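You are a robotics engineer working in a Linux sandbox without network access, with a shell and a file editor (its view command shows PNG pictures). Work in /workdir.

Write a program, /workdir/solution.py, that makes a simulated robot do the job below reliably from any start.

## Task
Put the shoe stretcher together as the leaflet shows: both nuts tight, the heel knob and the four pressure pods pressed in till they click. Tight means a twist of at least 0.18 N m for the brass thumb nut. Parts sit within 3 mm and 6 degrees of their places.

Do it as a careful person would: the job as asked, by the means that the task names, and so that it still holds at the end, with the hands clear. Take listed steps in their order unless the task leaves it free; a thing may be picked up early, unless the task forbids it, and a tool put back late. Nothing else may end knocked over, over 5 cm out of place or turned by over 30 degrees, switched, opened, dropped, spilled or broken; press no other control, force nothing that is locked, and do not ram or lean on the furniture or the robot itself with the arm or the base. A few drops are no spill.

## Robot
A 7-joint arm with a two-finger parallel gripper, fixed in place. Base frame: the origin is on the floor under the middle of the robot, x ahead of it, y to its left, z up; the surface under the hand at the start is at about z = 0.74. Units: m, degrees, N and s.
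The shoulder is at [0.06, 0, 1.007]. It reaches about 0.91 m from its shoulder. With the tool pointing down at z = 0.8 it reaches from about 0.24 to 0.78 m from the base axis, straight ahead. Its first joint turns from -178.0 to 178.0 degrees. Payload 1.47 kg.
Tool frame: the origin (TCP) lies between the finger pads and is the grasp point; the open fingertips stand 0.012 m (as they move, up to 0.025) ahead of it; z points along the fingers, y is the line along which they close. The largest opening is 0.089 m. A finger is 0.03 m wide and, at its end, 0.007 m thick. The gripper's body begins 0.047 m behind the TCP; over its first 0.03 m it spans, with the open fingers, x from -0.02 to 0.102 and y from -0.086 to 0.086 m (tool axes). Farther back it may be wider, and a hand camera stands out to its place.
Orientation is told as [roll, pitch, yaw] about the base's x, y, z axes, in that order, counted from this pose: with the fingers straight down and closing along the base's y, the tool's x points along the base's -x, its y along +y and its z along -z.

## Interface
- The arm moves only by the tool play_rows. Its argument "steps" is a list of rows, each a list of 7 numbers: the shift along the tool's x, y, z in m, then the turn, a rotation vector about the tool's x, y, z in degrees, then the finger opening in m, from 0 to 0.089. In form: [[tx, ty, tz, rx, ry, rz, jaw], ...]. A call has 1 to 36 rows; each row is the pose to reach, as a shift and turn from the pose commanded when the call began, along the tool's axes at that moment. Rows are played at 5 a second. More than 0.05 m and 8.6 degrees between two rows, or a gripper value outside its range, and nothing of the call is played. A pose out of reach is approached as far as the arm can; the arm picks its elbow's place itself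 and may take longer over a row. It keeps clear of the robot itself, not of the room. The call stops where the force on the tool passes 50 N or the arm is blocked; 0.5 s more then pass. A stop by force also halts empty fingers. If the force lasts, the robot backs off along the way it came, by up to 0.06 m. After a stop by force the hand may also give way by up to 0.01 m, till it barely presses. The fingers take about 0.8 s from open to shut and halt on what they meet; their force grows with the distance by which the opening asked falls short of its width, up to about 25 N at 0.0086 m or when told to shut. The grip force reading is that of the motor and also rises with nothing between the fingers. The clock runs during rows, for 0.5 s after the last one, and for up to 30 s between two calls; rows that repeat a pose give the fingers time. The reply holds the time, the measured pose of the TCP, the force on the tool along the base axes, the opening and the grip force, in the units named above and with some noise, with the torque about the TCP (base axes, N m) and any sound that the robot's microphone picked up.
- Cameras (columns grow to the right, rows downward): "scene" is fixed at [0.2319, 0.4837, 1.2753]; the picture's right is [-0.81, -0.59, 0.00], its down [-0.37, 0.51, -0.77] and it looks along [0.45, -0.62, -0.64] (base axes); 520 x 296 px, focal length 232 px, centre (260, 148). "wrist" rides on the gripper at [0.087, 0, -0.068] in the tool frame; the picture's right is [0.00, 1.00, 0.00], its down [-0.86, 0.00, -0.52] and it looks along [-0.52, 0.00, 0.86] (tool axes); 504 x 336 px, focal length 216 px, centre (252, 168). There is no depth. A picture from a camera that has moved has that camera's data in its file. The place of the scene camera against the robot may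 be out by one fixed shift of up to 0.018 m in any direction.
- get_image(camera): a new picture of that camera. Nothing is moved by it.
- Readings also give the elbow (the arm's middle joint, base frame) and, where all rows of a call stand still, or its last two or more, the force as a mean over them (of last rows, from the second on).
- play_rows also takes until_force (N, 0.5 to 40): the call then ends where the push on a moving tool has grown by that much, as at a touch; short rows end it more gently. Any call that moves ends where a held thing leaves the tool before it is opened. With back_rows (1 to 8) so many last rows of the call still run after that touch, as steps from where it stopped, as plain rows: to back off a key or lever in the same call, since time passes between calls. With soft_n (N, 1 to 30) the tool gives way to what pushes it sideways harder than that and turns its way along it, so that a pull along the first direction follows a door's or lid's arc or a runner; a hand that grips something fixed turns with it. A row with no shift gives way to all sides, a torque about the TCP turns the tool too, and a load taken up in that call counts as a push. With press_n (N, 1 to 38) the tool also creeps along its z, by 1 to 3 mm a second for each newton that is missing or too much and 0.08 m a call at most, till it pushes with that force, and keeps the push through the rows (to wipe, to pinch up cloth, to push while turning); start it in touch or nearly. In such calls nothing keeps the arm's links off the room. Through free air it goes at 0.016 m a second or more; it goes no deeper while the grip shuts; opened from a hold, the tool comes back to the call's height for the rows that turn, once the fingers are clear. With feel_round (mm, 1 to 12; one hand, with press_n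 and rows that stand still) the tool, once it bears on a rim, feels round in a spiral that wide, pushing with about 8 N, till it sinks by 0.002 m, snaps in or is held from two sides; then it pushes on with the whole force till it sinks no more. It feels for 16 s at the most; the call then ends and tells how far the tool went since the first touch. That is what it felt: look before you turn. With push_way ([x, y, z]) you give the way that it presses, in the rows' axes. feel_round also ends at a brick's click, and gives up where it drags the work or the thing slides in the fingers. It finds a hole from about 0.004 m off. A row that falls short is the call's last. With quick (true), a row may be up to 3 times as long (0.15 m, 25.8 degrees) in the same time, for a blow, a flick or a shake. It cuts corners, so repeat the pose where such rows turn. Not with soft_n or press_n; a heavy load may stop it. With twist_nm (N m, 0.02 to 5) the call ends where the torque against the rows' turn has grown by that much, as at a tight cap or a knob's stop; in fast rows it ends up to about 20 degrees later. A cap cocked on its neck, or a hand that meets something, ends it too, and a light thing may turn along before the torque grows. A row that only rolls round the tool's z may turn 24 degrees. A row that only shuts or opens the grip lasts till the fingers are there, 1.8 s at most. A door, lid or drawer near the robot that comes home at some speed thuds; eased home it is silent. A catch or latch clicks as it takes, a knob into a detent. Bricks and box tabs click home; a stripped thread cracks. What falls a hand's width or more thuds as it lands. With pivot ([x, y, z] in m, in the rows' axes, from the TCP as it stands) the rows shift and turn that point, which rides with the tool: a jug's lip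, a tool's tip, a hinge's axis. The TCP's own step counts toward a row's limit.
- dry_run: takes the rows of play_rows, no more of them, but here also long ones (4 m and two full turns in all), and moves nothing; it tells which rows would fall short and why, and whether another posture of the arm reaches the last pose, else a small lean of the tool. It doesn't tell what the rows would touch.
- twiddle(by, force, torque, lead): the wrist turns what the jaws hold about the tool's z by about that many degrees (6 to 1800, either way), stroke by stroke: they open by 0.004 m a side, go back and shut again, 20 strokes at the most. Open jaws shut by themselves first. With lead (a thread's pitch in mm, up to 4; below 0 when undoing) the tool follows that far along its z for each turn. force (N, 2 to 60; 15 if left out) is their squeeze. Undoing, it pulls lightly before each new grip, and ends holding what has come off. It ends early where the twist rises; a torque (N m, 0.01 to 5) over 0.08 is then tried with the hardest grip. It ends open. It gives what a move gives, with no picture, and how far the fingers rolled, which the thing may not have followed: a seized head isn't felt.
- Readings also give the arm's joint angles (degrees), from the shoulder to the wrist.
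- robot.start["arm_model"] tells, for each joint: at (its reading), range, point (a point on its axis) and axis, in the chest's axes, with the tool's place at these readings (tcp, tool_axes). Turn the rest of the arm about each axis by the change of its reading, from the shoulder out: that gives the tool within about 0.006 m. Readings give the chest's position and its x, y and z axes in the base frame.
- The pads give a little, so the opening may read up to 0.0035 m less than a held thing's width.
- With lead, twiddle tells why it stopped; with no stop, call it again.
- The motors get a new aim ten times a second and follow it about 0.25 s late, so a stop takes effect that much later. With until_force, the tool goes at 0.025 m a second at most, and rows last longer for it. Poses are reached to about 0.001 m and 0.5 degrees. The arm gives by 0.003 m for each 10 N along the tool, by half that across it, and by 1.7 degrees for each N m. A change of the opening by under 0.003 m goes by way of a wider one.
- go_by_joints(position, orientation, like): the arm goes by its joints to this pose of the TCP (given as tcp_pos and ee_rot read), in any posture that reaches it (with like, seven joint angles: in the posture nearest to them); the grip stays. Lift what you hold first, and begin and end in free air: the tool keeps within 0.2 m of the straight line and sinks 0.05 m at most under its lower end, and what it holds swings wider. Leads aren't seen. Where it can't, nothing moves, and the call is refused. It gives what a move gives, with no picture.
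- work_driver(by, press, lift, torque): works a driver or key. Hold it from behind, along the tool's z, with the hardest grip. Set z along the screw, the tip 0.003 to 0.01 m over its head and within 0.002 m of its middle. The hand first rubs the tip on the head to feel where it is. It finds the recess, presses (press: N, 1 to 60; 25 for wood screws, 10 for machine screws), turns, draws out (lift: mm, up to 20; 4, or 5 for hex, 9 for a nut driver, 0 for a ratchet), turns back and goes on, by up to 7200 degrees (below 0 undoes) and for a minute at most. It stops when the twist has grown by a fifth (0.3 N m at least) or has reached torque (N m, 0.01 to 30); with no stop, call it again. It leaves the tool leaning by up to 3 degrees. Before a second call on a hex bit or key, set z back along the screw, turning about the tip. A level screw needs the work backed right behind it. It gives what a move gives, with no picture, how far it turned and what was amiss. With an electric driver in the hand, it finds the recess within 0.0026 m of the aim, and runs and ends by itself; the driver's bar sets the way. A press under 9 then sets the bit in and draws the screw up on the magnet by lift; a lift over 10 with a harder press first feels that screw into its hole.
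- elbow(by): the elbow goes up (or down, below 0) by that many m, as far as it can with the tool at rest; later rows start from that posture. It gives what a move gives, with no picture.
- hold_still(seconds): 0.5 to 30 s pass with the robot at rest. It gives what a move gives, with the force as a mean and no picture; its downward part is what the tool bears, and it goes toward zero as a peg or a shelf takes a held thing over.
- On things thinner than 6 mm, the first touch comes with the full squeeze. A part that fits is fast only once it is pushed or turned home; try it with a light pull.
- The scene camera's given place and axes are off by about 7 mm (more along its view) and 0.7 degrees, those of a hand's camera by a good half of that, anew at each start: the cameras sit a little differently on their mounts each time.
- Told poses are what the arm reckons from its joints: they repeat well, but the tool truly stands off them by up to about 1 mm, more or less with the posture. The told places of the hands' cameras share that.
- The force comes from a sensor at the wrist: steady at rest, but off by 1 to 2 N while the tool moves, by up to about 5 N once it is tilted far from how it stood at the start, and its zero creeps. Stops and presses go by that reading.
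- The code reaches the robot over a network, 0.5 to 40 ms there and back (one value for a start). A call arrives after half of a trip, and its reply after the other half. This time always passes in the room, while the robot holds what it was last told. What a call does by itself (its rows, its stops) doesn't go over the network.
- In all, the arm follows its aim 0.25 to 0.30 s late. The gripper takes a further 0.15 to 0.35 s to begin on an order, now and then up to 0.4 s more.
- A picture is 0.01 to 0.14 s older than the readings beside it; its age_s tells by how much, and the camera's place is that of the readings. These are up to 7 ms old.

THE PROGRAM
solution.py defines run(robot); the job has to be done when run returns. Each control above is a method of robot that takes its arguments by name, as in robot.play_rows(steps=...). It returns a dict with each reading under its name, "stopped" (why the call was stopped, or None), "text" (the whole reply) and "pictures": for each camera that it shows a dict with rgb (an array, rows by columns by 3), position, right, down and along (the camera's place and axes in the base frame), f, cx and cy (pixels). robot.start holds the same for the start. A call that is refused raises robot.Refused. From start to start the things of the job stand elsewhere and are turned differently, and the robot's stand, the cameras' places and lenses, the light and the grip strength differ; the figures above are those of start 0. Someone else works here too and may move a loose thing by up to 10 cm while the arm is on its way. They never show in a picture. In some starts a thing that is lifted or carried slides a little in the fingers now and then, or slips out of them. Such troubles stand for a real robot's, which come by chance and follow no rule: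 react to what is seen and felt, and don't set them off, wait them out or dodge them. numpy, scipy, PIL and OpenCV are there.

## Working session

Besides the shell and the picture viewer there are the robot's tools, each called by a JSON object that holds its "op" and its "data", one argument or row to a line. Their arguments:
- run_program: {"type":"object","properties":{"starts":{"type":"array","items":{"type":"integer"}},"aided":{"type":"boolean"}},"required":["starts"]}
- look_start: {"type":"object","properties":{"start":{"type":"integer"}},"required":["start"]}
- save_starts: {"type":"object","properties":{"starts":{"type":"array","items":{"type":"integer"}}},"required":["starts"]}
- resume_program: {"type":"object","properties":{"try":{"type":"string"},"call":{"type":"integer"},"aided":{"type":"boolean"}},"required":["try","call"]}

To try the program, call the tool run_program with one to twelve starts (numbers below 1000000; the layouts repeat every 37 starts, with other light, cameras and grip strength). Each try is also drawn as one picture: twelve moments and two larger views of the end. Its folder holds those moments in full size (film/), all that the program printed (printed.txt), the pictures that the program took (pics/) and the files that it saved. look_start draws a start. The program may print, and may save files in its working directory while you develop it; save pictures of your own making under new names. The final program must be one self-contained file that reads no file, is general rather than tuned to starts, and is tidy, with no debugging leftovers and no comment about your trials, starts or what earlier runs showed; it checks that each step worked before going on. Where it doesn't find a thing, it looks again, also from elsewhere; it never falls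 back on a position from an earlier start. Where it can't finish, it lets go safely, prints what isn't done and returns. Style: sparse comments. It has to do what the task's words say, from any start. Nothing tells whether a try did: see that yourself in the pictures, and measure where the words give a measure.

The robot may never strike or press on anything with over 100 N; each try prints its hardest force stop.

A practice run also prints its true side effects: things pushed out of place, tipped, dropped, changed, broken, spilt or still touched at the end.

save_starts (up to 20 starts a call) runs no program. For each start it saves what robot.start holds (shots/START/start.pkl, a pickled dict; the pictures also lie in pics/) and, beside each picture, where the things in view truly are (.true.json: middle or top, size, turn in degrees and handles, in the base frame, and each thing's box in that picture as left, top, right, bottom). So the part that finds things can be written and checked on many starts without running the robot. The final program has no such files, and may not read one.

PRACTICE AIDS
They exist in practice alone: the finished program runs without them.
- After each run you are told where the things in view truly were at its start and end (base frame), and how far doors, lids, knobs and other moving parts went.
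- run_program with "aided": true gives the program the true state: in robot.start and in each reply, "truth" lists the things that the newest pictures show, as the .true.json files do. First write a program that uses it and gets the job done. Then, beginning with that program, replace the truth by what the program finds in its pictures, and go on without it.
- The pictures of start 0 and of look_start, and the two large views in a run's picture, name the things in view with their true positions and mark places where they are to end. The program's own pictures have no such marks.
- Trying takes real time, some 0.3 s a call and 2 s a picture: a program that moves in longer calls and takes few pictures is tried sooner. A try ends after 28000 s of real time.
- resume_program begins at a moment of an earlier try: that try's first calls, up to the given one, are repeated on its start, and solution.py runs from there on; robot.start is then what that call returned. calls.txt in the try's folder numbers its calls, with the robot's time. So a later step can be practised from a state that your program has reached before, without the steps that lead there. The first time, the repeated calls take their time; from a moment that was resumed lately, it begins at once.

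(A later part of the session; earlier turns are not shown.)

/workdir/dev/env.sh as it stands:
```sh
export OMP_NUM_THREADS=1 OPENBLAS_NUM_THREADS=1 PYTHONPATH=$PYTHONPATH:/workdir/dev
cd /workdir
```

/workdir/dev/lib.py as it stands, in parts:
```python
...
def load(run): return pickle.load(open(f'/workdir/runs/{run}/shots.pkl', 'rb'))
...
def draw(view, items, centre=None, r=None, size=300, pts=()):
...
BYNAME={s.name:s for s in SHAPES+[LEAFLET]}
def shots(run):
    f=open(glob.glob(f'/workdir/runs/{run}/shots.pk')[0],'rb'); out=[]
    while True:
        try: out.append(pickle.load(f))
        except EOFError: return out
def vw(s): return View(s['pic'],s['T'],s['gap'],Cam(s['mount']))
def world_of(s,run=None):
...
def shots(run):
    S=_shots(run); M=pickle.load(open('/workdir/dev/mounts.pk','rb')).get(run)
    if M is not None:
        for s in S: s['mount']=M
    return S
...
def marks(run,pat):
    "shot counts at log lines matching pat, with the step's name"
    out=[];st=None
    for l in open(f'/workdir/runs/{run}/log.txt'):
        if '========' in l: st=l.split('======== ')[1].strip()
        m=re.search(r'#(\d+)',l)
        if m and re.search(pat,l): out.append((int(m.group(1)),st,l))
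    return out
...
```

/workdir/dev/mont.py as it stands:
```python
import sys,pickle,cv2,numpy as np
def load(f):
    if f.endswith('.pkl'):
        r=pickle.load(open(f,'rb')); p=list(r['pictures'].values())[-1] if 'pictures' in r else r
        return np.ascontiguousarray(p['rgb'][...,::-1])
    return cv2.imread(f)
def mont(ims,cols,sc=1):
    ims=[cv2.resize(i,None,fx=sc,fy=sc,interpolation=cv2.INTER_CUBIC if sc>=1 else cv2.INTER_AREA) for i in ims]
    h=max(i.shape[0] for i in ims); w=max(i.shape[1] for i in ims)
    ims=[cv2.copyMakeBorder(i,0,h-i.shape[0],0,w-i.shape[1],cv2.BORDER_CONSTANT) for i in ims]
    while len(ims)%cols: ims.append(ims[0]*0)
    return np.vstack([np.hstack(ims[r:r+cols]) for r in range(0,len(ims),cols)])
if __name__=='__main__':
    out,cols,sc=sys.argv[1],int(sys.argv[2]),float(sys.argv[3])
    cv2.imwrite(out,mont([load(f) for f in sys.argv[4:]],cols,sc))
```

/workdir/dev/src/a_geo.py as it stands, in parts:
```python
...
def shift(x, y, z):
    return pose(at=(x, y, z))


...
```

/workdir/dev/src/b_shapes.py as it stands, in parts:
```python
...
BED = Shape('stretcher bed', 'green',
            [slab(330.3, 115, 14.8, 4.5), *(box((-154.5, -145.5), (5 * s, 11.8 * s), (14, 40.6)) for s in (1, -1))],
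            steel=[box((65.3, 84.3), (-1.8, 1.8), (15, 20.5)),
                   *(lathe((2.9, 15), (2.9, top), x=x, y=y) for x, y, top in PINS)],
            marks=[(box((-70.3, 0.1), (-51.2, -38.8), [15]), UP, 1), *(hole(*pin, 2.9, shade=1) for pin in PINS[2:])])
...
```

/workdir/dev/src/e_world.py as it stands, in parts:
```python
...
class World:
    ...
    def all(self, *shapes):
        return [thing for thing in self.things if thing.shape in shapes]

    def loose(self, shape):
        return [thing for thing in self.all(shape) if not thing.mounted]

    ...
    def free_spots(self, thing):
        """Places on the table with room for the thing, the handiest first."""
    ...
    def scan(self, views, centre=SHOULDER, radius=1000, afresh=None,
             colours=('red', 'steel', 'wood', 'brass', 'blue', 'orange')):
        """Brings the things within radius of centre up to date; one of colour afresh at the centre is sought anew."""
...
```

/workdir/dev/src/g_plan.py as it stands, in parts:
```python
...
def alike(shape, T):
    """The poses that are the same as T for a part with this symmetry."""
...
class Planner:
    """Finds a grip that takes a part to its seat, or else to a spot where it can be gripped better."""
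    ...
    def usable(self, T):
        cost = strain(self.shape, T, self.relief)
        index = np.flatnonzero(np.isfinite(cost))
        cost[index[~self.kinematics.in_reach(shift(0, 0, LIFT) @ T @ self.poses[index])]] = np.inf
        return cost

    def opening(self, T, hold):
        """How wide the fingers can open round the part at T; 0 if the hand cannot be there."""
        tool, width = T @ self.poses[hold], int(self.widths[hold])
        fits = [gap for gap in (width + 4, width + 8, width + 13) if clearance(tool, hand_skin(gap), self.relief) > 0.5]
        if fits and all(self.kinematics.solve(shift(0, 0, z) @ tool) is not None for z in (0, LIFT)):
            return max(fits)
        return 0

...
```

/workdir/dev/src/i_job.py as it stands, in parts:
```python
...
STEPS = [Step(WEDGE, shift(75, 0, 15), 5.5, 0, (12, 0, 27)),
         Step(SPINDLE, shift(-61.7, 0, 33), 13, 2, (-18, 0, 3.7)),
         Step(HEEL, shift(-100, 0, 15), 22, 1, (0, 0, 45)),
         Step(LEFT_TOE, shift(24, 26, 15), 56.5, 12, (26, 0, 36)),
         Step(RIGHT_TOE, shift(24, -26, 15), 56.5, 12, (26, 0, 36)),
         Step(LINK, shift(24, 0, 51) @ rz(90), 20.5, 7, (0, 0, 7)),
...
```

View /workdir/pics/m.png

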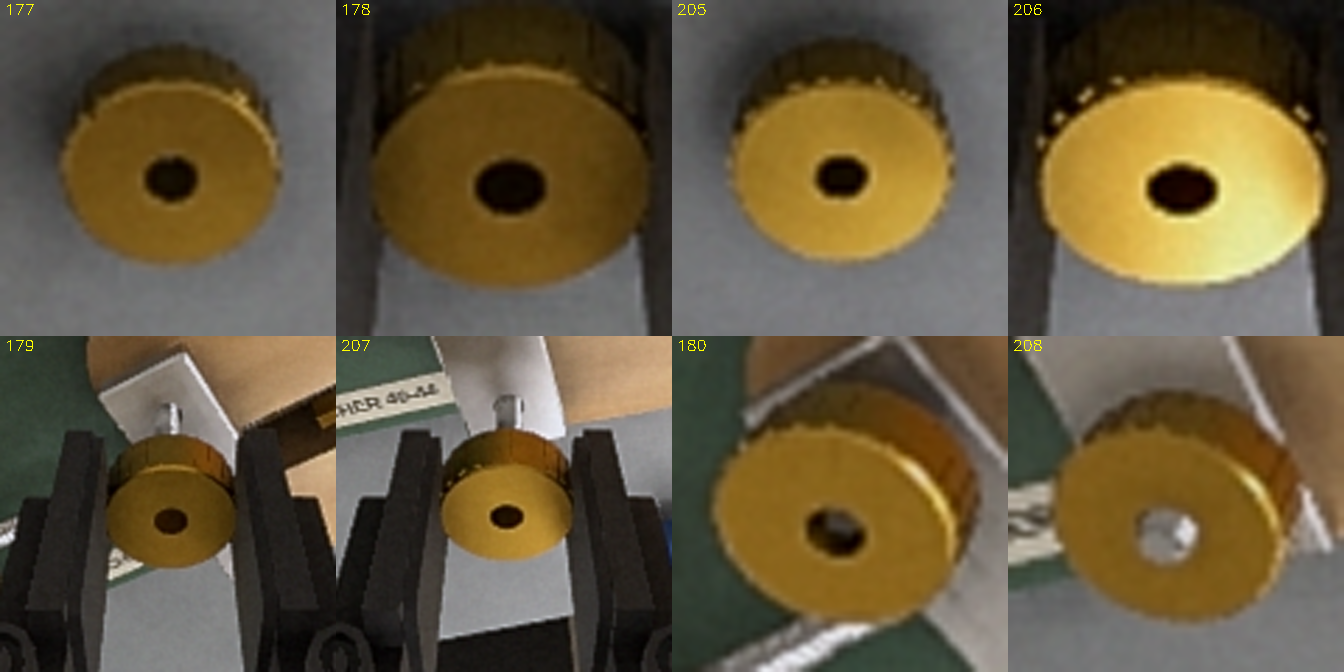

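```bash
cd /workdir; grep -n "========" runs/017_start41/log.txt | cut -c1-80; awk '/======== left toe/{f=1} f' runs/017_start41/log.txt | grep -v "track_bed\|sits\|misfit\|inspect" | cut -c1-175 | head -120
```

```text
3:  45.4 c28 #14  bring ======== wedge
58: 274.4 c156 #54  bring ======== spindle
68: 315.7 c184 #62  bring ======== heel block
100: 425.0 c263 #89  bring ======== left toe block
 425.0 c263 #89  bring ======== left toe block
 431.1 c269 #92   find -> [465.6 416.9  18. ] yaw -70.8 tilt 0.0 q0.84 TRUE d[-0.6  0.1  0. ] yaw -71.0 tilt 0 
 431.1 c269 #92   plan -> w40 (0, 0)>(0, 0) at [-12.5   0.5  21.9] g53,53 SEAT 
 451.4 c278 #94   pick -> gap 39.1 off [1.2 0.4 0.1] [0.  0.1 0.1] 
 456.1 c279 #94   DROP left toe block [  1.8  65.5 124.6]
 459.6 c281 #94   recover 
 460.8 c282 #94    release at [-43.7  59.2  83.4] yaw 4.5 tilt 2.5 F[-0.2 -0.3 -0.2]
 494.5 c308 #106   find -> [570.   60.4  18. ] yaw -78.5 tilt 180.0 q0.69 TRUE d[ 0.  -0.4 -0. ] yaw -79.0 tilt 180 [26.4s]
 494.5 c308 #106   plan -> w40 (0, 0)>(0, 0) at [-12.5  -0.5  15.4] g53,53 regrasp [680. 260.  18.] yaw -90.0 tilt 180.0 [6.1s]
 535.6 c317 #108   pick -> gap 39.7 off [ 0.8  0.  -0.2] [-0.3 -0.  -0. ] 
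 539.2 c319 #109   measure_hold -> True q0.76 TRUE d[ 0.3 -1.  -0.3] yaw -90.0 tilt 179 
 542.1 c320 #109   release at [-242.5  264.3   35.8] yaw -2.7 tilt 179.8 F[-0.4 -0.6 -0.5]
 550.4 c328 #112   find -> [680.1 260.2  18. ] yaw -89.9 tilt 180.0 q0.74 TRUE d[ 0.9 -0.2 -0. ] yaw -90.0 tilt 180 [20.4s]
 550.4 c328 #112   plan -> w40 (0, 0)>(0, 0) at [-12.5  -0.5  15.4] g53,53 regrasp [680. 260.  18.] yaw -90.0 tilt 180.0 
 585.1 c337 #114   pick -> gap 39.7 off [ 0.1 -0.2 -0.5] [ 0.4 -0.   0. ] 
 586.5 c339 #115   measure_hold -> True q0.73 TRUE d[ 0.7 -1.  -0.1] yaw -90.0 tilt 180 
 589.6 c340 #115   release at [-242.7  264.5   36.1] yaw -2.8 tilt 180.0 F[-0.4 -0.6 -0.4]
 597.8 c348 #118   find -> [680.6 260.1  18. ] yaw -90.4 tilt 180.0 q0.68 TRUE d[ 0.4 -0.1 -0. ] yaw -90.0 tilt 180 [18.2s]
 597.8 c348 #118   plan -> w40 (0, 0)>(0, 0) at [-12.5  -0.5  15.4] g53,53 regrasp [680. 260.  18.] yaw -90.0 tilt 180.0 
 630.2 c357 #120   pick -> gap 39.7 off [ 0.  -0.2 -0.1] [0.3 0.3 0. ] 
 631.6 c359 #121   measure_hold -> True q0.73 TRUE d[ 0.9 -0.5 -0.4] yaw -90.0 tilt 180 
 634.5 c360 #121   release at [-243.2  264.1   35.8] yaw -2.8 tilt 179.8 F[-0.3 -0.4 -1.4]
 642.7 c368 #124   find -> [681.  259.8  18. ] yaw -89.7 tilt 180.0 q0.69 TRUE d[ 1.  -0.8 -0. ] yaw -90.0 tilt 180 [22.2s]
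 642.7 c368 #124   plan -> w40 (0, 0)>(0, 0) at [-12.5  -0.5  15.4] g53,53 regrasp [680. 260.  18.] yaw -90.0 tilt 180.0 
 679.1 c377 #126   pick -> gap 39.7 off [-0.9 -0.2  0.9] [-0.1 -0.2  0. ] 
 680.7 c378 #126   recover 
 681.8 c379 #126    release at [-242.2  265.5   62. ] yaw -2.7 tilt 179.7 F[-0.7 -0.7  7.9]
 713.6 c405 #138   find -> [689.  262.6  18. ] yaw -93.5 tilt 180.0 q0.71 TRUE d[ 0.   0.4 -0. ] yaw -94.0 tilt 180 [20.3s]
 713.6 c405 #138   plan -> w40 (0, 0)>(0, 0) at [-12.5  -0.5  15.4] g53,53 regrasp [680. 260.  18.] yaw -120.0 tilt 180.0 
 749.8 c414 #140   pick -> gap 39.7 off [ 1.1 -0.3  0.7] [0.1 0.2 0.3] 
 752.1 c416 #141   measure_hold -> True q0.71 TRUE d[ 0.5 -0.7  0.9] yaw -120.0 tilt 180 
 755.1 c417 #141   release at [-231.5  292.8   36.2] yaw -32.8 tilt 179.8 F[-0.6 -0.1 -1. ]
 762.5 c425 #144   find -> [680.4 260.   18. ] yaw -120.3 tilt 180.0 q0.68 TRUE d[ 0.6 -1.  -0. ] yaw -120.0 tilt 180 [19.4s]
 762.5 c425 #144   plan -> w40 (0, 0)>(0, 0) at [-12.5  -0.5  15.4] g53,53 regrasp [680. 260.  18.] yaw -120.0 tilt 180.0 
 795.5 c434 #146   pick -> gap 39.7 off [ 0.2 -0.2 -0.1] [-0.  -0.1  0.1] 
 797.1 c436 #147   measure_hold -> True q0.74 TRUE d[ 0.8 -1.3 -0.1] yaw -120.0 tilt 180 
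 800.2 c437 #147   release at [-231.3  292.7   35.9] yaw -32.6 tilt 179.9 F[ 0.  -0.1  1. ]
 807.8 c445 #150   find -> [680.2 259.5  18. ] yaw -119.8 tilt 180.0 q0.70 TRUE d[ 0.8 -0.5 -0. ] yaw -120.0 tilt 180 [21.2s]
 807.8 c445 #150   plan -> w40 (0, 0)>(0, 0) at [-12.5  -0.5  15.4] g53,53 regrasp [680. 260.  18.] yaw -120.0 tilt 180.0 [4.3s]
 844.8 c454 #152   pick -> gap 39.7 off [ 0.1 -0.2  0.5] [ 0.  -0.1 -0. ] 
 846.4 c456 #153   measure_hold -> True q0.74 TRUE d[ 1.  -1.  -0.4] yaw -120.0 tilt 180 
 849.5 c457 #153   release at [-231.3  293.    35.9] yaw -33.1 tilt 179.9 F[ 0.2  0.  -0.4]
 857.5 c465 #156   find -> [680.2 260.2  18. ] yaw -120.2 tilt 180.0 q0.68 TRUE d[ 0.8 -1.2 -0. ] yaw -120.0 tilt 180 [26.3s]
 857.5 c465 #156   plan -> w40 (0, 0)>(0, 0) at [-12.5  -0.5  15.4] g53,53 regrasp [680. 260.  18.] yaw -120.0 tilt 180.0 [4.6s]
 898.5 c474 #158   pick -> gap 39.7 off [ 0.3  0.  -0.3] [ 0.1 -0.1 -0.3] 
 900.1 c476 #159   measure_hold -> True q0.76 TRUE d[ 0.8 -0.7  0.1] yaw -120.0 tilt 180 
 903.2 c477 #159   release at [-231.6  293.6   36. ] yaw -32.6 tilt 180.0 F[ 0.  -0.3 -0.7]
 911.2 c485 #162   find -> [681.3 259.9  18. ] yaw -119.9 tilt 180.0 q0.71 TRUE d[ 0.7 -0.9 -0. ] yaw -120.0 tilt 180 [22.4s]
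 911.2 c485 #162   plan -> w40 (0, 0)>(0, 0) at [-12.5  -0.5  15.4] g53,53 regrasp [680. 260.  18.] yaw -120.0 tilt 180.0 [4.3s]
 947.8 c493 #164   pick -> gap 39.7 off [ 0.3 -0.2 -0.1] [ 0.2 -0.   0. ] 
 949.4 c495 #165   measure_hold -> True q0.71 TRUE d[-0.  -0.8  0.2] yaw -120.0 tilt 180 
 952.5 c496 #165   release at [-232.   293.1   36.1] yaw -32.8 tilt 180.0 F[-0.2  0.1 -0.1]
 961.0 c504 #168   find -> [680.5 260.6  18. ] yaw -120.3 tilt 180.0 q0.68 TRUE d[ 0.5 -0.6 -0. ] yaw -120.0 tilt 180 [25.4s]
 961.0 c504 #168   plan -> w40 (0, 0)>(0, 0) at [-12.5  -0.5  15.4] g53,53 regrasp [680. 260.  18.] yaw -120.0 tilt 180.0 [4.9s]
1002.6 c513 #170   pick -> gap 39.7 off [-0.  -0.2  0.6] [-0.   0.2 -0. ] 
1005.0 c515 #171   measure_hold -> True q0.72 TRUE d[-0.3 -0.9  0.2] yaw -120.0 tilt 180 
1008.2 c516 #171   release at [-231.   292.8   36.1] yaw -33.1 tilt 179.9 F[-0.3 -0.1  0.7]
1015.7 c524 #174   find -> [679.9 259.6  18. ] yaw -120.3 tilt 180.0 q0.73 TRUE d[ 0.1 -0.6 -0. ] yaw -120.0 tilt 180 [22.5s]
1015.7 c524 #174   plan -> w40 (0, 0)>(0, 0) at [-12.5  -0.5  15.4] g53,53 regrasp [680. 260.  18.] yaw -120.0 tilt 180.0 
1052.0 c533 #176   pick -> gap 39.7 off [-0.7 -0.2  0.2] [-0.  0. -0.] 
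1053.6 c535 #177   measure_hold -> True q0.71 TRUE d[-0.1 -0.4  0.4] yaw -120.0 tilt 180 
1058.0 c536 #177     ~ [687.5 271.2  33.6] g39.7 stopped in row 12: touch 
1058.0 c536 #177   release at [-231.6  292.9   36. ] yaw -32.6 tilt 180.0 F[-0.1 -0.3 -0.1]
1066.3 c544 #180   find -> [680.2 259.9  18. ] yaw -119.8 tilt 180.0 q0.69 TRUE d[-0.2 -0.9 -0. ] yaw -120.0 tilt 180 [23.9s]
1066.3 c544 #180   plan -> w40 (0, 0)>(0, 0) at [-12.5  -0.5  15.4] g53,53 regrasp [680. 260.  18.] yaw -120.0 tilt 180.0 [4.7s]
1106.4 c553 #182   pick -> gap 39.7 off [0.2 0.2 0.4] [ 0.2  0.2 -0.2] 
1108.2 c555 #183   measure_hold -> True q0.72 TRUE d[ 0.3 -0.7  0.4] yaw -120.0 tilt 180 
1111.3 c556 #183   release at [-231.8  292.9   36. ] yaw -32.9 tilt 179.8 F[ 0.4  0.2 -1. ]
1119.6 c564 #186   find -> [680.  260.3  18. ] yaw -120.3 tilt 180.0 q0.70 TRUE d[ 0.  -0.3 -0. ] yaw -120.0 tilt 180 [24.4s]
1119.6 c564 #186   plan -> w40 (0, 0)>(0, 0) at [-12.5  -0.5  15.4] g53,53 regrasp [680. 260.  18.] yaw -120.0 tilt 180.0 
1160.0 c573 #188   pick -> gap 39.7 off [ 0.2 -0.2 -0.1] [-0.1  0.   0. ] 
1161.5 c575 #189   measure_hold -> True q0.72 TRUE d[ 0.3 -0.6  0.1] yaw -120.0 tilt 180 
1164.7 c576 #189   release at [-231.1  292.6   35.9] yaw -32.7 tilt 179.9 F[ 0.  -0.1 -0.9]
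1173.2 c584 #192   find -> [679.8 259.4  18. ] yaw -119.8 tilt 180.0 q0.69 TRUE d[ 0.2 -0.4 -0. ] yaw -120.0 tilt 180 [22.5s]
1173.2 c584 #192   plan -> w40 (0, 0)>(0, 0) at [-12.5  -0.5  15.4] g53,53 regrasp [680. 260.  18.] yaw -120.0 tilt 180.0 
1210.4 c593 #194   pick -> gap 39.7 off [ 0.4  0.  -0.2] [-0.   0.1 -0.1] 
1212.0 c595 #195   measure_hold -> True q0.76 TRUE d[ 0.5 -0.7  0.1] yaw -120.0 tilt 179 
1215.1 c596 #195   release at [-231.8  293.7   35.9] yaw -33.1 tilt 180.0 F[ 0.2 -0.3 -0.9]
1222.8 c604 #198   find -> [680.5 260.4  18. ] yaw -120.4 tilt 180.0 q0.71 TRUE d[ 0.5 -0.4 -0. ] yaw -120.0 tilt 180 [23.9s]
1222.8 c604 #198   plan -> w40 (0, 0)>(0, 0) at [-12.5  -0.5  15.4] g53,53 regrasp [680. 260.  18.] yaw -120.0 tilt 180.0 [5.0s]
1262.3 c613 #200   pick -> gap 39.7 off [ 0.7 -0.2  0.2] [0.3 0.2 0. ] 
1264.0 c615 #201   measure_hold -> True q0.71 TRUE d[-0.1 -0.7  0.6] yaw -120.0 tilt 180 
1266.9 c616 #201   release at [-231.9  293.2   36.1] yaw -32.8 tilt 179.9 F[ 0.  -0.4 -0.6]
1274.8 c624 #204   find -> [680.5 260.4  18. ] yaw -119.9 tilt 180.0 q0.70 TRUE d[ 0.5 -0.4 -0. ] yaw -120.0 tilt 180 [24.4s]
1274.8 c624 #204   plan -> w40 (0, 0)>(0, 0) at [-12.5  -0.5  15.4] g53,53 regrasp [680. 260.  18.] yaw -120.0 tilt 180.0 [4.8s]
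1314.8 c633 #206   pick -> gap 39.7 off [0.4 0.1 0. ] [ 0.1 -0.4 -0.4] 
1316.4 c635 #207   measure_hold -> True q0.76 TRUE d[-0.  -0.7 -0.1] yaw -120.0 tilt 180 
1319.5 c636 #207   release at [-231.9  292.8   36.1] yaw -32.7 tilt 179.9 F[0.5 0.2 0.3]
1327.3 c644 #210   find -> [680.2 260.4  18. ] yaw -120.2 tilt 180.0 q0.68 TRUE d[-0.2 -0.4 -0. ] yaw -120.0 tilt 180 [21.7s]
1327.3 c644 #210   plan -> w40 (0, 0)>(0, 0) at [-12.5  -0.5  15.4] g53,53 regrasp [680. 260.  18.] yaw -120.0 tilt 180.0 
1362.8 c653 #212   pick -> gap 39.7 off [ 0.8 -0.3  0.7] [-0.3  0.   0.2] 
1364.4 c655 #213   measure_hold -> True q0.73 TRUE d[ 0.  -0.7 -0.4] yaw -120.0 tilt 180 
1367.3 c656 #213   release at [-231.1  292.5   36.1] yaw -33.0 tilt 180.0 F[-0.1 -0.4 -0.6]
1375.5 c664 #216   find -> [679.6 259.8  18. ] yaw -120.2 tilt 180.0 q0.70 TRUE d[ 0.4 -0.8 -0. ] yaw -120.0 tilt 180 [22.4s]
1375.5 c664 #216   plan -> w40 (0, 0)>(0, 0) at [-12.5  -0.5  15.4] g53,53 regrasp [680. 260.  18.] yaw -120.0 tilt 180.0 [4.5s]
1413.1 c673 #218   pick -> gap 39.7 off [ 0.8 -0.1  0.7] [ 0.1  0.  -0.1] 
1414.7 c675 #219   measure_hold -> True q0.75 TRUE d[-0.1 -0.5 -0.2] yaw -120.0 tilt 180 
1417.8 c676 #219   release at [-231.5  292.9   36.2] yaw -33.0 tilt 179.9 F[ 0.7 -0.3  0. ]
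1425.6 c684 #222   find -> [679.8 260.2  18. ] yaw -120.1 tilt 180.0 q0.67 TRUE d[ 0.2 -1.2 -0. ] yaw -120.0 tilt 180 [19.7s]
1425.6 c684 #222   plan -> w40 (0, 0)>(0, 0) at [-12.5  -0.5  15.4] g53,53 regrasp [680. 260.  18.] yaw -120.0 tilt 180.0 
1459.5 c693 #224   pick -> gap 39.7 off [ 0.7 -0.2  0.1] [0.1 0.3 0.1] 
1461.0 c695 #225   measure_hold -> True q0.70 TRUE d[-0.  -0.8 -0.5] yaw -120.0 tilt 180 
1464.3 c696 #225   release at [-231.8  293.9   36.4] yaw -32.9 tilt 179.9 F[ 0.1 -0.1  0.1]
1467.4 c698 #225   !! bring Unfinished it slipped out of the fingers
1467.4 c698 #225  recover 
1470.3 c700 #225  END cpu 603
```

```bash
cd /workdir; grep -v "track_bed" runs/017_start15/log.txt | cut -c1-200 | sed -n 3,30p; grep -h "link" runs/017*/log.txt | grep "========" | wc -l; for r in runs/017*; do awk '/======== link/{f=1} /======== thumb/{f=0} f' $r/log.txt | grep "find ->\|misfit ->.*" | grep -v "    misfit" | cut -c1-150; done
```

```text
  47.0 c28 #14  bring ======== wedge
  81.9 c34 #17    inspect -> [376.  51.  14.] 170 wedge [376.  51.  14.] t0 q0.72  [4.3s]
  81.9 c34 #17   find -> [376.4  51.2  13.5] yaw 40.6 tilt 0.0 q0.72 TRUE d[ 0.6 -0.2 -0.5] yaw 41.0 tilt 0 [4.3s]
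  81.9 c34 #17   plan -> w16 (0, 0)>(0, 0) at [ 0.   0.  20.5] g29,29 SEAT 
  99.5 c43 #19   pick -> gap 16.3 off [ 0.5 -0.5  0. ] [-0.1  0.   0.1] 
 101.0 c44 #19   DROP wedge [ -99.  -108.3   94. ]
 104.6 c46 #19   recover 
 105.8 c47 #19    release at [ -99.9 -108.2   60. ] yaw 126.6 tilt 0.4 F[-0.1  0.4 -0.4]
 114.7 c55 #22   inspect -> [381.  51.   0.] 260 thumb nut [ 356. -129.    5.] t0 q0.74; wedge [303.  -3.  20.] t90 q0.78  
 120.4 c61 #25    inspect -> [303.  -3.  20.] 170 wedge [303.  -4.  20.] t90 q0.62  [4.3s]
 120.4 c61 #25   find -> [303.1  -3.8  20. ] yaw 36.5 tilt 90.0 q0.62 TRUE d[-0.1 -0.2  0. ] yaw 143.0 tilt 90 [4.3s]
 120.4 c61 #25   plan -> w16 (0, 0)>(0, 0) at [ 0.   0.  20.5] g29,29 regrasp [350. 230.  20.] yaw -60.0 tilt 90.0 
 139.2 c70 #27   pick -> gap 16.0 off [ 1.3 -0.2 -0.3] [ 0.2  0.2 -0.1] 
 143.4 c72 #28   measure_hold -> True q0.88 TRUE d[-0.8  0.4  0.2] yaw -137.0 tilt 90 
 146.7 c73 #28     ~ [349.3 231.1  40.3] g16.0 stopped in row 12: touch 
 146.7 c73 #28   release at [-267.9 -130.6   20. ] yaw 29.4 tilt 89.6 F[-0.2  0.7 -0.4]
 149.9 c75 #28     raise_elbow [-36.1 -15.8  76.2 147.2  25.5  39.5  79.4]
 150.9 c76 #28        ~ [349.5 231.6  84.9] g29.1  {'out of reach, approached as far as the arm can': 'row 1'}
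 152.9 c78 #29     raise_elbow [ -7.5 -32.9  51.  159.   34.3  48.7  74.4]
 154.3 c79 #29        ~ [287.4 192.1 105.2] g88.8  {'out of reach, approached as far as the arm can': 'row 1'}
 157.4 c83 #31    inspect -> [350. 230.  20.] 170 wedge [349. 231.  20.] t90 q0.71  [4.6s]
 157.4 c83 #31   find -> [349.3 230.9  20. ] yaw -59.7 tilt 90.0 q0.71 TRUE d[-0.3  0.1  0. ] yaw 120.0 tilt 90 [4.6s]
 157.4 c83 #31   plan -> w16 (65, 0)>(-25, 0) at [-2.  -0.  26.5] g29,20 SEAT 
 174.5 c92 #33   pick -> gap 16.0 off [-0.  -0.   0.4] [-0.1 -0.   0.2] 
 177.5 c93 #33     ~ [375.6 111.3 103.8] g0.0 stopped in row 12: the held thing left the tool {'heard': 'thud, thud, thud'}
 177.5 c93 #33   recover 
 178.7 c94 #33    release at [-140.5 -129.6   76.7] yaw 46.8 tilt 60.5 F[-0.4 -0.  -0.4]
 187.8 c102 #36   inspect -> [362. 103.   0.] 260 right toe block [469. 241.  18.] t0 q0.89  
4
 533.2 c329 #106   find -> [ 504.3 -455.    13.8] yaw 151.6 tilt 0.4 q0.91 TRUE d[-0.3  0.   0.2] yaw -118.0 tilt 0 
 568.4 c352 #111   misfit -> [ 1.1 -0.3] TRUE d[-0.2 -0.2  0.8] yaw -66.0 tilt 0 
 792.1 c446 #149   find -> [ 607.3 -291.7   13.8] yaw -2.9 tilt 0.0 q0.81 TRUE d[-0.3 -0.3  0.2] yaw -93.0 tilt 0 
 848.9 c494 #167   find -> [ 603.6 -276.1   14. ] yaw 3.6 tilt 1.0 q0.77 TRUE d[-0.6  0.1  0. ] yaw -86.0 tilt 0 
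 878.2 c516 #172   misfit -> [ 0.6 -0.1] TRUE d[-1.2 -0.2  0.6] yaw -77.0 tilt 0 
 882.1 c520 #174   misfit -> [ 1.1 -0.5] TRUE d[-0.9  0.3  0. ] yaw -77.0 tilt 0 
 584.2 c347 #107   find -> [ 446.9 -385.5   14.2] yaw 159.8 tilt 0.0 q0.80 TRUE d[ 0.1  0.5 -0.2] yaw -110.0 tilt 0 
 732.5 c447 #149   find -> [396.  -98.3  33. ] yaw 178.4 tilt 24.2 q0.88 TRUE d[-0.   0.3  1. ] yaw -92.0 tilt 24 [30.9s]
 764.6 c469 #154   misfit -> [ 0.9 -0.7] TRUE d[0.7 0.3 1.2] yaw -92.0 tilt 0 
 530.1 c339 #109   find -> [ 606.6 -275.    14.2] yaw 14.6 tilt 0.9 q0.90 TRUE d[ 0.4  0.  -0.2] yaw -75.0 tilt 0 
 561.2 c361 #114   misfit -> [ 0.3 -0.2] TRUE d[-0.2 -0.  -0.3] yaw -89.0 tilt 0 
```

```bash
cd /workdir; for r in runs/01[1-7]*; do [ -f $r/log.txt ] && echo "$r picks $(grep -c 'pick ->' $r/log.txt) lost: $(awk '/========/{s=$0; sub(/.*======== /,"",s)} /the held thing left/{printf "%s@%s; ", s, $1}' $r/log.txt) slid $(grep -c SLID $r/log.txt) moved $(grep -c 'no longer' $r/log.txt)"; done; sed -n 30,60p runs/017_start15/log.txt | cut -c1-160 | grep -v track_bed | head -20
```

```text
runs/011_start0 picks 0 lost: @brass; @hinge;  slid 0 moved 0
runs/011_start12 picks 0 lost:  slid 0 moved 0
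runs/011_start14 picks 0 lost:  slid 0 moved 0
runs/011_start15 picks 0 lost: @heel; @blue;  slid 0 moved 0
runs/011_start16 picks 0 lost: @brass; @left;  slid 0 moved 0
runs/011_start17 picks 0 lost: @orange;  slid 0 moved 0
runs/011_start18 picks 0 lost: @right; @blue;  slid 0 moved 0
runs/011_start19 picks 0 lost: @brass;  slid 0 moved 0
runs/011_start37 picks 0 lost:  slid 0 moved 0
runs/011_start41 picks 0 lost: @left; @right; @blue;  slid 0 moved 0
runs/012_start0 picks 0 lost:  slid 0 moved 0
runs/013_start0 picks 1 lost:  slid 0 moved 0
runs/013_start2 picks 13 lost:  slid 4 moved 1
runs/014_start0 picks 17 lost: blue pod@1028.3;  slid 12 moved 1
runs/014_start1 picks 2 lost:  slid 2 moved 0
runs/014_start10 picks 16 lost: orange pod@1098.7;  slid 8 moved 2
runs/014_start11 picks 13 lost:  slid 2 moved 0
runs/014_start12 picks 15 lost:  slid 10 moved 0
runs/014_start3 picks 14 lost: heel knob@790.6;  slid 7 moved 0
runs/014_start4 picks 15 lost: blue pod@869.1;  slid 5 moved 0
runs/014_start5 picks 9 lost:  slid 6 moved 0
runs/014_start6 picks 18 lost: left toe block@771.1; left toe block@864.6; left toe block@1301.8;  slid 33 moved 0
runs/014_start7 picks 5 lost:  slid 4 moved 0
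runs/014_start8 picks 18 lost: right toe block@324.3;  slid 10 moved 0
runs/014_start9 picks 13 lost:  slid 13 moved 2
runs/015_start1 picks 15 lost:  slid 3 moved 0
runs/015_start13 picks 15 lost:  slid 0 moved 0
runs/015_start14 picks 0 lost:  slid 0 moved 0
runs/015_start15 picks 0 lost:  slid 0 moved 0
runs/015_start16 picks 16 lost: wedge@94.6; left toe block@287.3;  slid 4 moved 0
runs/015_start17 picks 0 lost:  slid 0 moved 0
runs/015_start18 picks 14 lost:  slid 0 moved 0
runs/015_start19 picks 14 lost: thumb nut@337.9;  slid 2 moved 0
runs/015_start5 picks 13 lost:  slid 2 moved 0
runs/015_start6 picks 13 lost:  slid 0 moved 0
runs/015_start7 picks 15 lost: heel block@157.4;  slid 1 moved 0
runs/015_start9 picks 27 lost:  slid 0 moved 0
runs/017_start14 picks 13 lost: right toe block@448.6;  slid 3 moved 0
runs/017_start15 picks 3 lost: wedge@177.5;  slid 0 moved 0
runs/017_start17 picks 26 lost: wedge@104.5;  slid 1 moved 0
runs/017_start37 picks 22 lost:  slid 2 moved 0
runs/017_start38 picks 0 lost:  slid 0 moved 0
runs/017_start39 picks 15 lost:  slid 0 moved 0
runs/017_start40 picks 3 lost:  slid 0 moved 0
runs/017_start41 picks 27 lost:  slid 1 moved 1
 187.8 c102 #36   inspect -> [362. 103.   0.] 260 right toe block [469. 241.  18.] t0 q0.89  
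 193.8 c108 #39    inspect -> [694.  98.  14.] 170   
 201.2 c114 #42    inspect -> [694.  98.  14.] 320 spindle [597. -48.  20.] t0 q0.69; left toe block [610. 192.  18.] t0 q0.90; heel block [683.  68.  22.] t0 q
 213.9 c120 #45    inspect -> [ 356. -129.    5.] 170 thumb nut [ 388. -204.    5.] t0 q0.72; thumb nut [ 356. -129.    5.] t0 q0.83  
 219.6 c126 #48    inspect -> [ 388. -204.    5.] 170 thumb nut [ 356. -130.    5.] t0 q0.83; thumb nut [ 388. -204.    5.] t0 q0.84 [('brass', [361.0, -298.0])
 227.0 c132 #51    inspect -> [ 361. -298.   14.] 170 thumb nut [ 388. -205.    5.] t0 q0.84  
 232.7 c138 #54    inspect -> [ 682. -246.   21.] 170 heel knob [ 682. -246.   11.] t0 q0.88  
 232.7 c138 #54    sweep 
 279.7 c162 #66    inspect -> [ 355. -129.    5.] 170 thumb nut [ 388. -204.    5.] t0 q0.84; thumb nut [ 356. -129.    5.] t0 q0.80  
 285.7 c168 #69    inspect -> [ 388. -204.    5.] 170 thumb nut [ 356. -129.    5.] t0 q0.80; thumb nut [ 388. -204.    5.] t0 q0.81  
 292.9 c174 #72    inspect -> [ 682. -246.   11.] 170 heel knob [ 682. -246.   11.] t0 q0.78  
 292.9 c174 #72    sweep 
 342.3 c198 #84    inspect -> [ 356. -129.    5.] 170 thumb nut [ 388. -204.    5.] t0 q0.81; thumb nut [ 356. -129.    5.] t0 q0.83  
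 348.3 c204 #87    inspect -> [ 388. -204.    5.] 170 thumb nut [ 356. -129.    5.] t0 q0.83; thumb nut [ 388. -204.    5.] t0 q0.78 [('brass', [420.0, -298.0])
 355.8 c210 #90    inspect -> [ 350. -288.   14.] 170 thumb nut [ 388. -204.    5.] t0 q0.78  
 362.0 c216 #93    inspect -> [ 682. -246.   11.] 170 heel knob [ 682. -246.   11.] t0 q0.83  
 362.0 c216 #93    sweep 
 412.3 c240 #105    inspect -> [ 356. -129.    5.] 170 thumb nut [ 388. -204.    5.] t0 q0.78; thumb nut [ 356. -129.    5.] t0 q0.82  
 418.3 c246 #108    inspect -> [ 388. -204.    5.] 170 thumb nut [ 356. -129.    5.] t0 q0.82; thumb nut [ 388. -204.    5.] t0 q0.79  
 425.2 c252 #111    inspect -> [ 682. -246.   11.] 170 heel knob [ 682. -246.   11.] t0 q0.79  
```

```bash
cd /workdir; . dev/env.sh; for s in 14 17 39 40; do grep "find ->" runs/017_start$s/log.txt | tail -1 | cut -c1-170; done; cat > dev/h1.py <<'E'
exec(open('/workdir/dev/lib.py').read())
ims=[]
for st in (14,17,39,40):
    run=f'017_start{st}'; S=shots(run); n,name,l=marks(run,'find ->')[-1]
    p=np.array([float(x) for x in re.search(r'\[(.*?)\]',l).group(1).split()])
    for k in (n-3,n-1):
        ims.append(draw(vw(S[k]),[],p,70 if st!=40 else 150,336))
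cv2.imwrite('/workdir/pics/m.png',mont(ims,4))
E
python dev/h1.py
```

```text
1341.6 c597 #196   find -> [362.9  74.3  26.1] yaw -177.3 tilt 180.0 q0.62 TRUE d[ 0.1 -0.3 -0.1] yaw 139.0 tilt 180 [7.5s]
1834.7 c1045 #344   find -> [ 379.4 -272.9    7.8] yaw 143.8 tilt 90.0 q0.65 TRUE d[-0.4  0.9  0.2] yaw 54.0 tilt 90 
1251.1 c659 #219   find -> [384.9  98.    9.7] yaw 112.6 tilt 95.2 q0.76 TRUE d[-0.9  0.   0.3] yaw 79.0 tilt 98 [5.2s]
 360.4 c250 #97   find -> [ 530.4 -175.2    9. ] yaw -90.6 tilt -2.1 q0.73 TRUE d[-1.4  1.2  0. ] yaw -91.0 tilt 41 
```

View /workdir/pics/m.png

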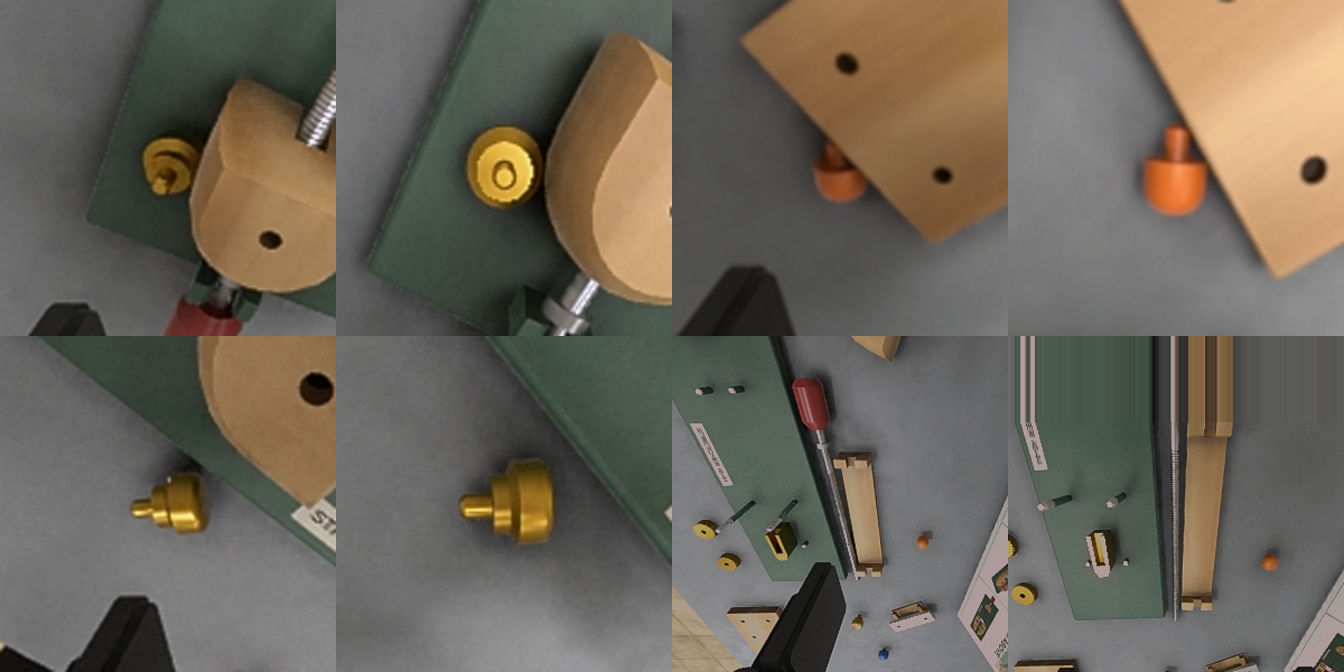

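```bash
cd /workdir; . dev/env.sh; cat > dev/h2.py <<'E'
exec(open('/workdir/dev/lib.py').read())
import os
def case(run,idx=-1):
    f=f'/workdir/dev/case_{run}_{idx}.pk'
    if not os.path.exists(f):
        S=shots(run); n,name,l=marks(run,'find ->')[idx]
        p=np.array([float(x) for x in re.search(r'\[(.*?)\]',l).group(1).split()])
        W=world_of(S[n-1],run); sh=BYNAME[name]
        W.scan([vw(s) for s in S[n-3:n]],p,0.7*sh.sight,sh.colour)
        pickle.dump((dict(things=[(t.shape.name,t.T,t.mounted) for t in W.things]),name,p),open(f,'wb'))
    s,name,p=pickle.load(open(f,'rb')); W=world_of(s,run); sh=BYNAME[name]
    thing=min(W.loose(sh),key=lambda t:norm(t.middle-p))
    k=sum(t.mounted for t in W.things)-1
    return W,thing,shift(0,0,STEPS[k].slack)@W.all(BED)[0].T@STEPS[k].seat
def _sl(T): u = T[2, :3]; return round(np.degrees(np.arctan2(u[0], -u[2]))), round(np.degrees(np.arcsin(u[1])))
if __name__=='__main__':
  for st in (14,17,39,40,41):
    W,thing,seat=case(f'017_start{st}')
    P=Planner(W,W.K,thing,seat); print(st,thing.shape.name,thing.middle,'spots',len(W.free_spots(thing)))
    print(' ends min',[float(round((P.ends[e]+P.costs).min(),1)) for e in range(len(P.ends))])
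    for r,h in enumerate(P.next_holds):
        e=P.ends[:,h].argmin(); print('  rest',r,'w',P.widths[h],_sl(thing.shape.rests[r]@P.poses[h]),'-> end',e, _sl(thing.shape.rests[e-1]@P.poses[h]) if e else '')
    for T in alike(thing.shape,thing.T)[:6]:
        u=P.usable(T); idx=np.flatnonzero(np.isfinite(u))
        print('  usable',len(idx),'with ends',[int(np.isfinite(u+P.ends[e]).sum()) for e in range(len(P.ends))],'open',sum(bool(P.opening(T,h)) for h in idx[::max(1,len(idx)//50)]))
E
time python dev/h2.py
```

```text
14 heel knob [362.87  74.27  26.07] spots 25
 ends min [1.8, 7.5, 11.3, 14.8, inf]
  rest 0 w 20 (0, 0) -> end 0 
  rest 1 w 20 (64, 0) -> end 0 
  rest 2 w 20 (65, 0) -> end 0 
  rest 3 w 20 (0, 0) -> end 0 
  usable 0 with ends [0, 0, 0, 0, 0] open 0
  usable 0 with ends [0, 0, 0, 0, 0] open 0
  usable 0 with ends [0, 0, 0, 0, 0] open 0
  usable 0 with ends [0, 0, 0, 0, 0] open 0
  usable 0 with ends [0, 0, 0, 0, 0] open 0
  usable 0 with ends [0, 0, 0, 0, 0] open 0
17 orange pod [ 379.4  -272.89    7.8 ] spots 25
 ends min [2.0, 7.7, 17.1]
  rest 0 w 16 (0, 0) -> end 0 
  rest 1 w 16 (65, 0) -> end 0 
  usable 0 with ends [0, 0, 0] open 0
  usable 0 with ends [0, 0, 0] open 0
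  usable 0 with ends [0, 0, 0] open 0
  usable 0 with ends [0, 0, 0] open 0
  usable 0 with ends [0, 0, 0] open 0
  usable 0 with ends [0, 0, 0] open 0
39 heel knob [384.86  97.96   9.71] spots 25
 ends min [1.8, 7.5, 11.3, 14.8, inf]
  rest 0 w 20 (0, 0) -> end 0 
  rest 1 w 20 (64, 0) -> end 0 
  rest 2 w 20 (65, 0) -> end 0 
  rest 3 w 20 (0, 0) -> end 0 
  usable 60 with ends [0, 2, 0, 0, 0] open 0
  usable 0 with ends [0, 0, 0, 0, 0] open 0
  usable 0 with ends [0, 0, 0, 0, 0] open 0
  usable 60 with ends [0, 2, 48, 58, 0] open 0
  usable 0 with ends [0, 0, 0, 0, 0] open 0
  usable 0 with ends [0, 0, 0, 0, 0] open 0
40 spindle [ 530.4  -175.19    9.  ] spots 25
 ends min [2.2, 9.4]
  rest 0 w 8 (2, 0) -> end 0 
  usable 0 with ends [0, 0] open 0
  usable 0 with ends [0, 0] open 0
  usable 62 with ends [62, 0] open 0
  usable 0 with ends [0, 0] open 0
  usable 0 with ends [0, 0] open 0
  usable 62 with ends [62, 62] open 0
41 left toe block [679.77 260.15  18.  ] spots 25
 ends min [1.8, 7.3, 20.1, 21.2, 13.1]
  rest 0 w 40 (0, 0) -> end 0 
  rest 1 w 40 (-35, 0) -> end 4 (55, 0)
  rest 2 w 36 (55, 0) -> end 4 (-35, 0)
  rest 3 w 40 (65, 0) -> end 0 
  usable 2879 with ends [0, 0, 2879, 0, 345] open 51
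real	0m38.340s
user	0m37.993s
sys	0m0.336s
```

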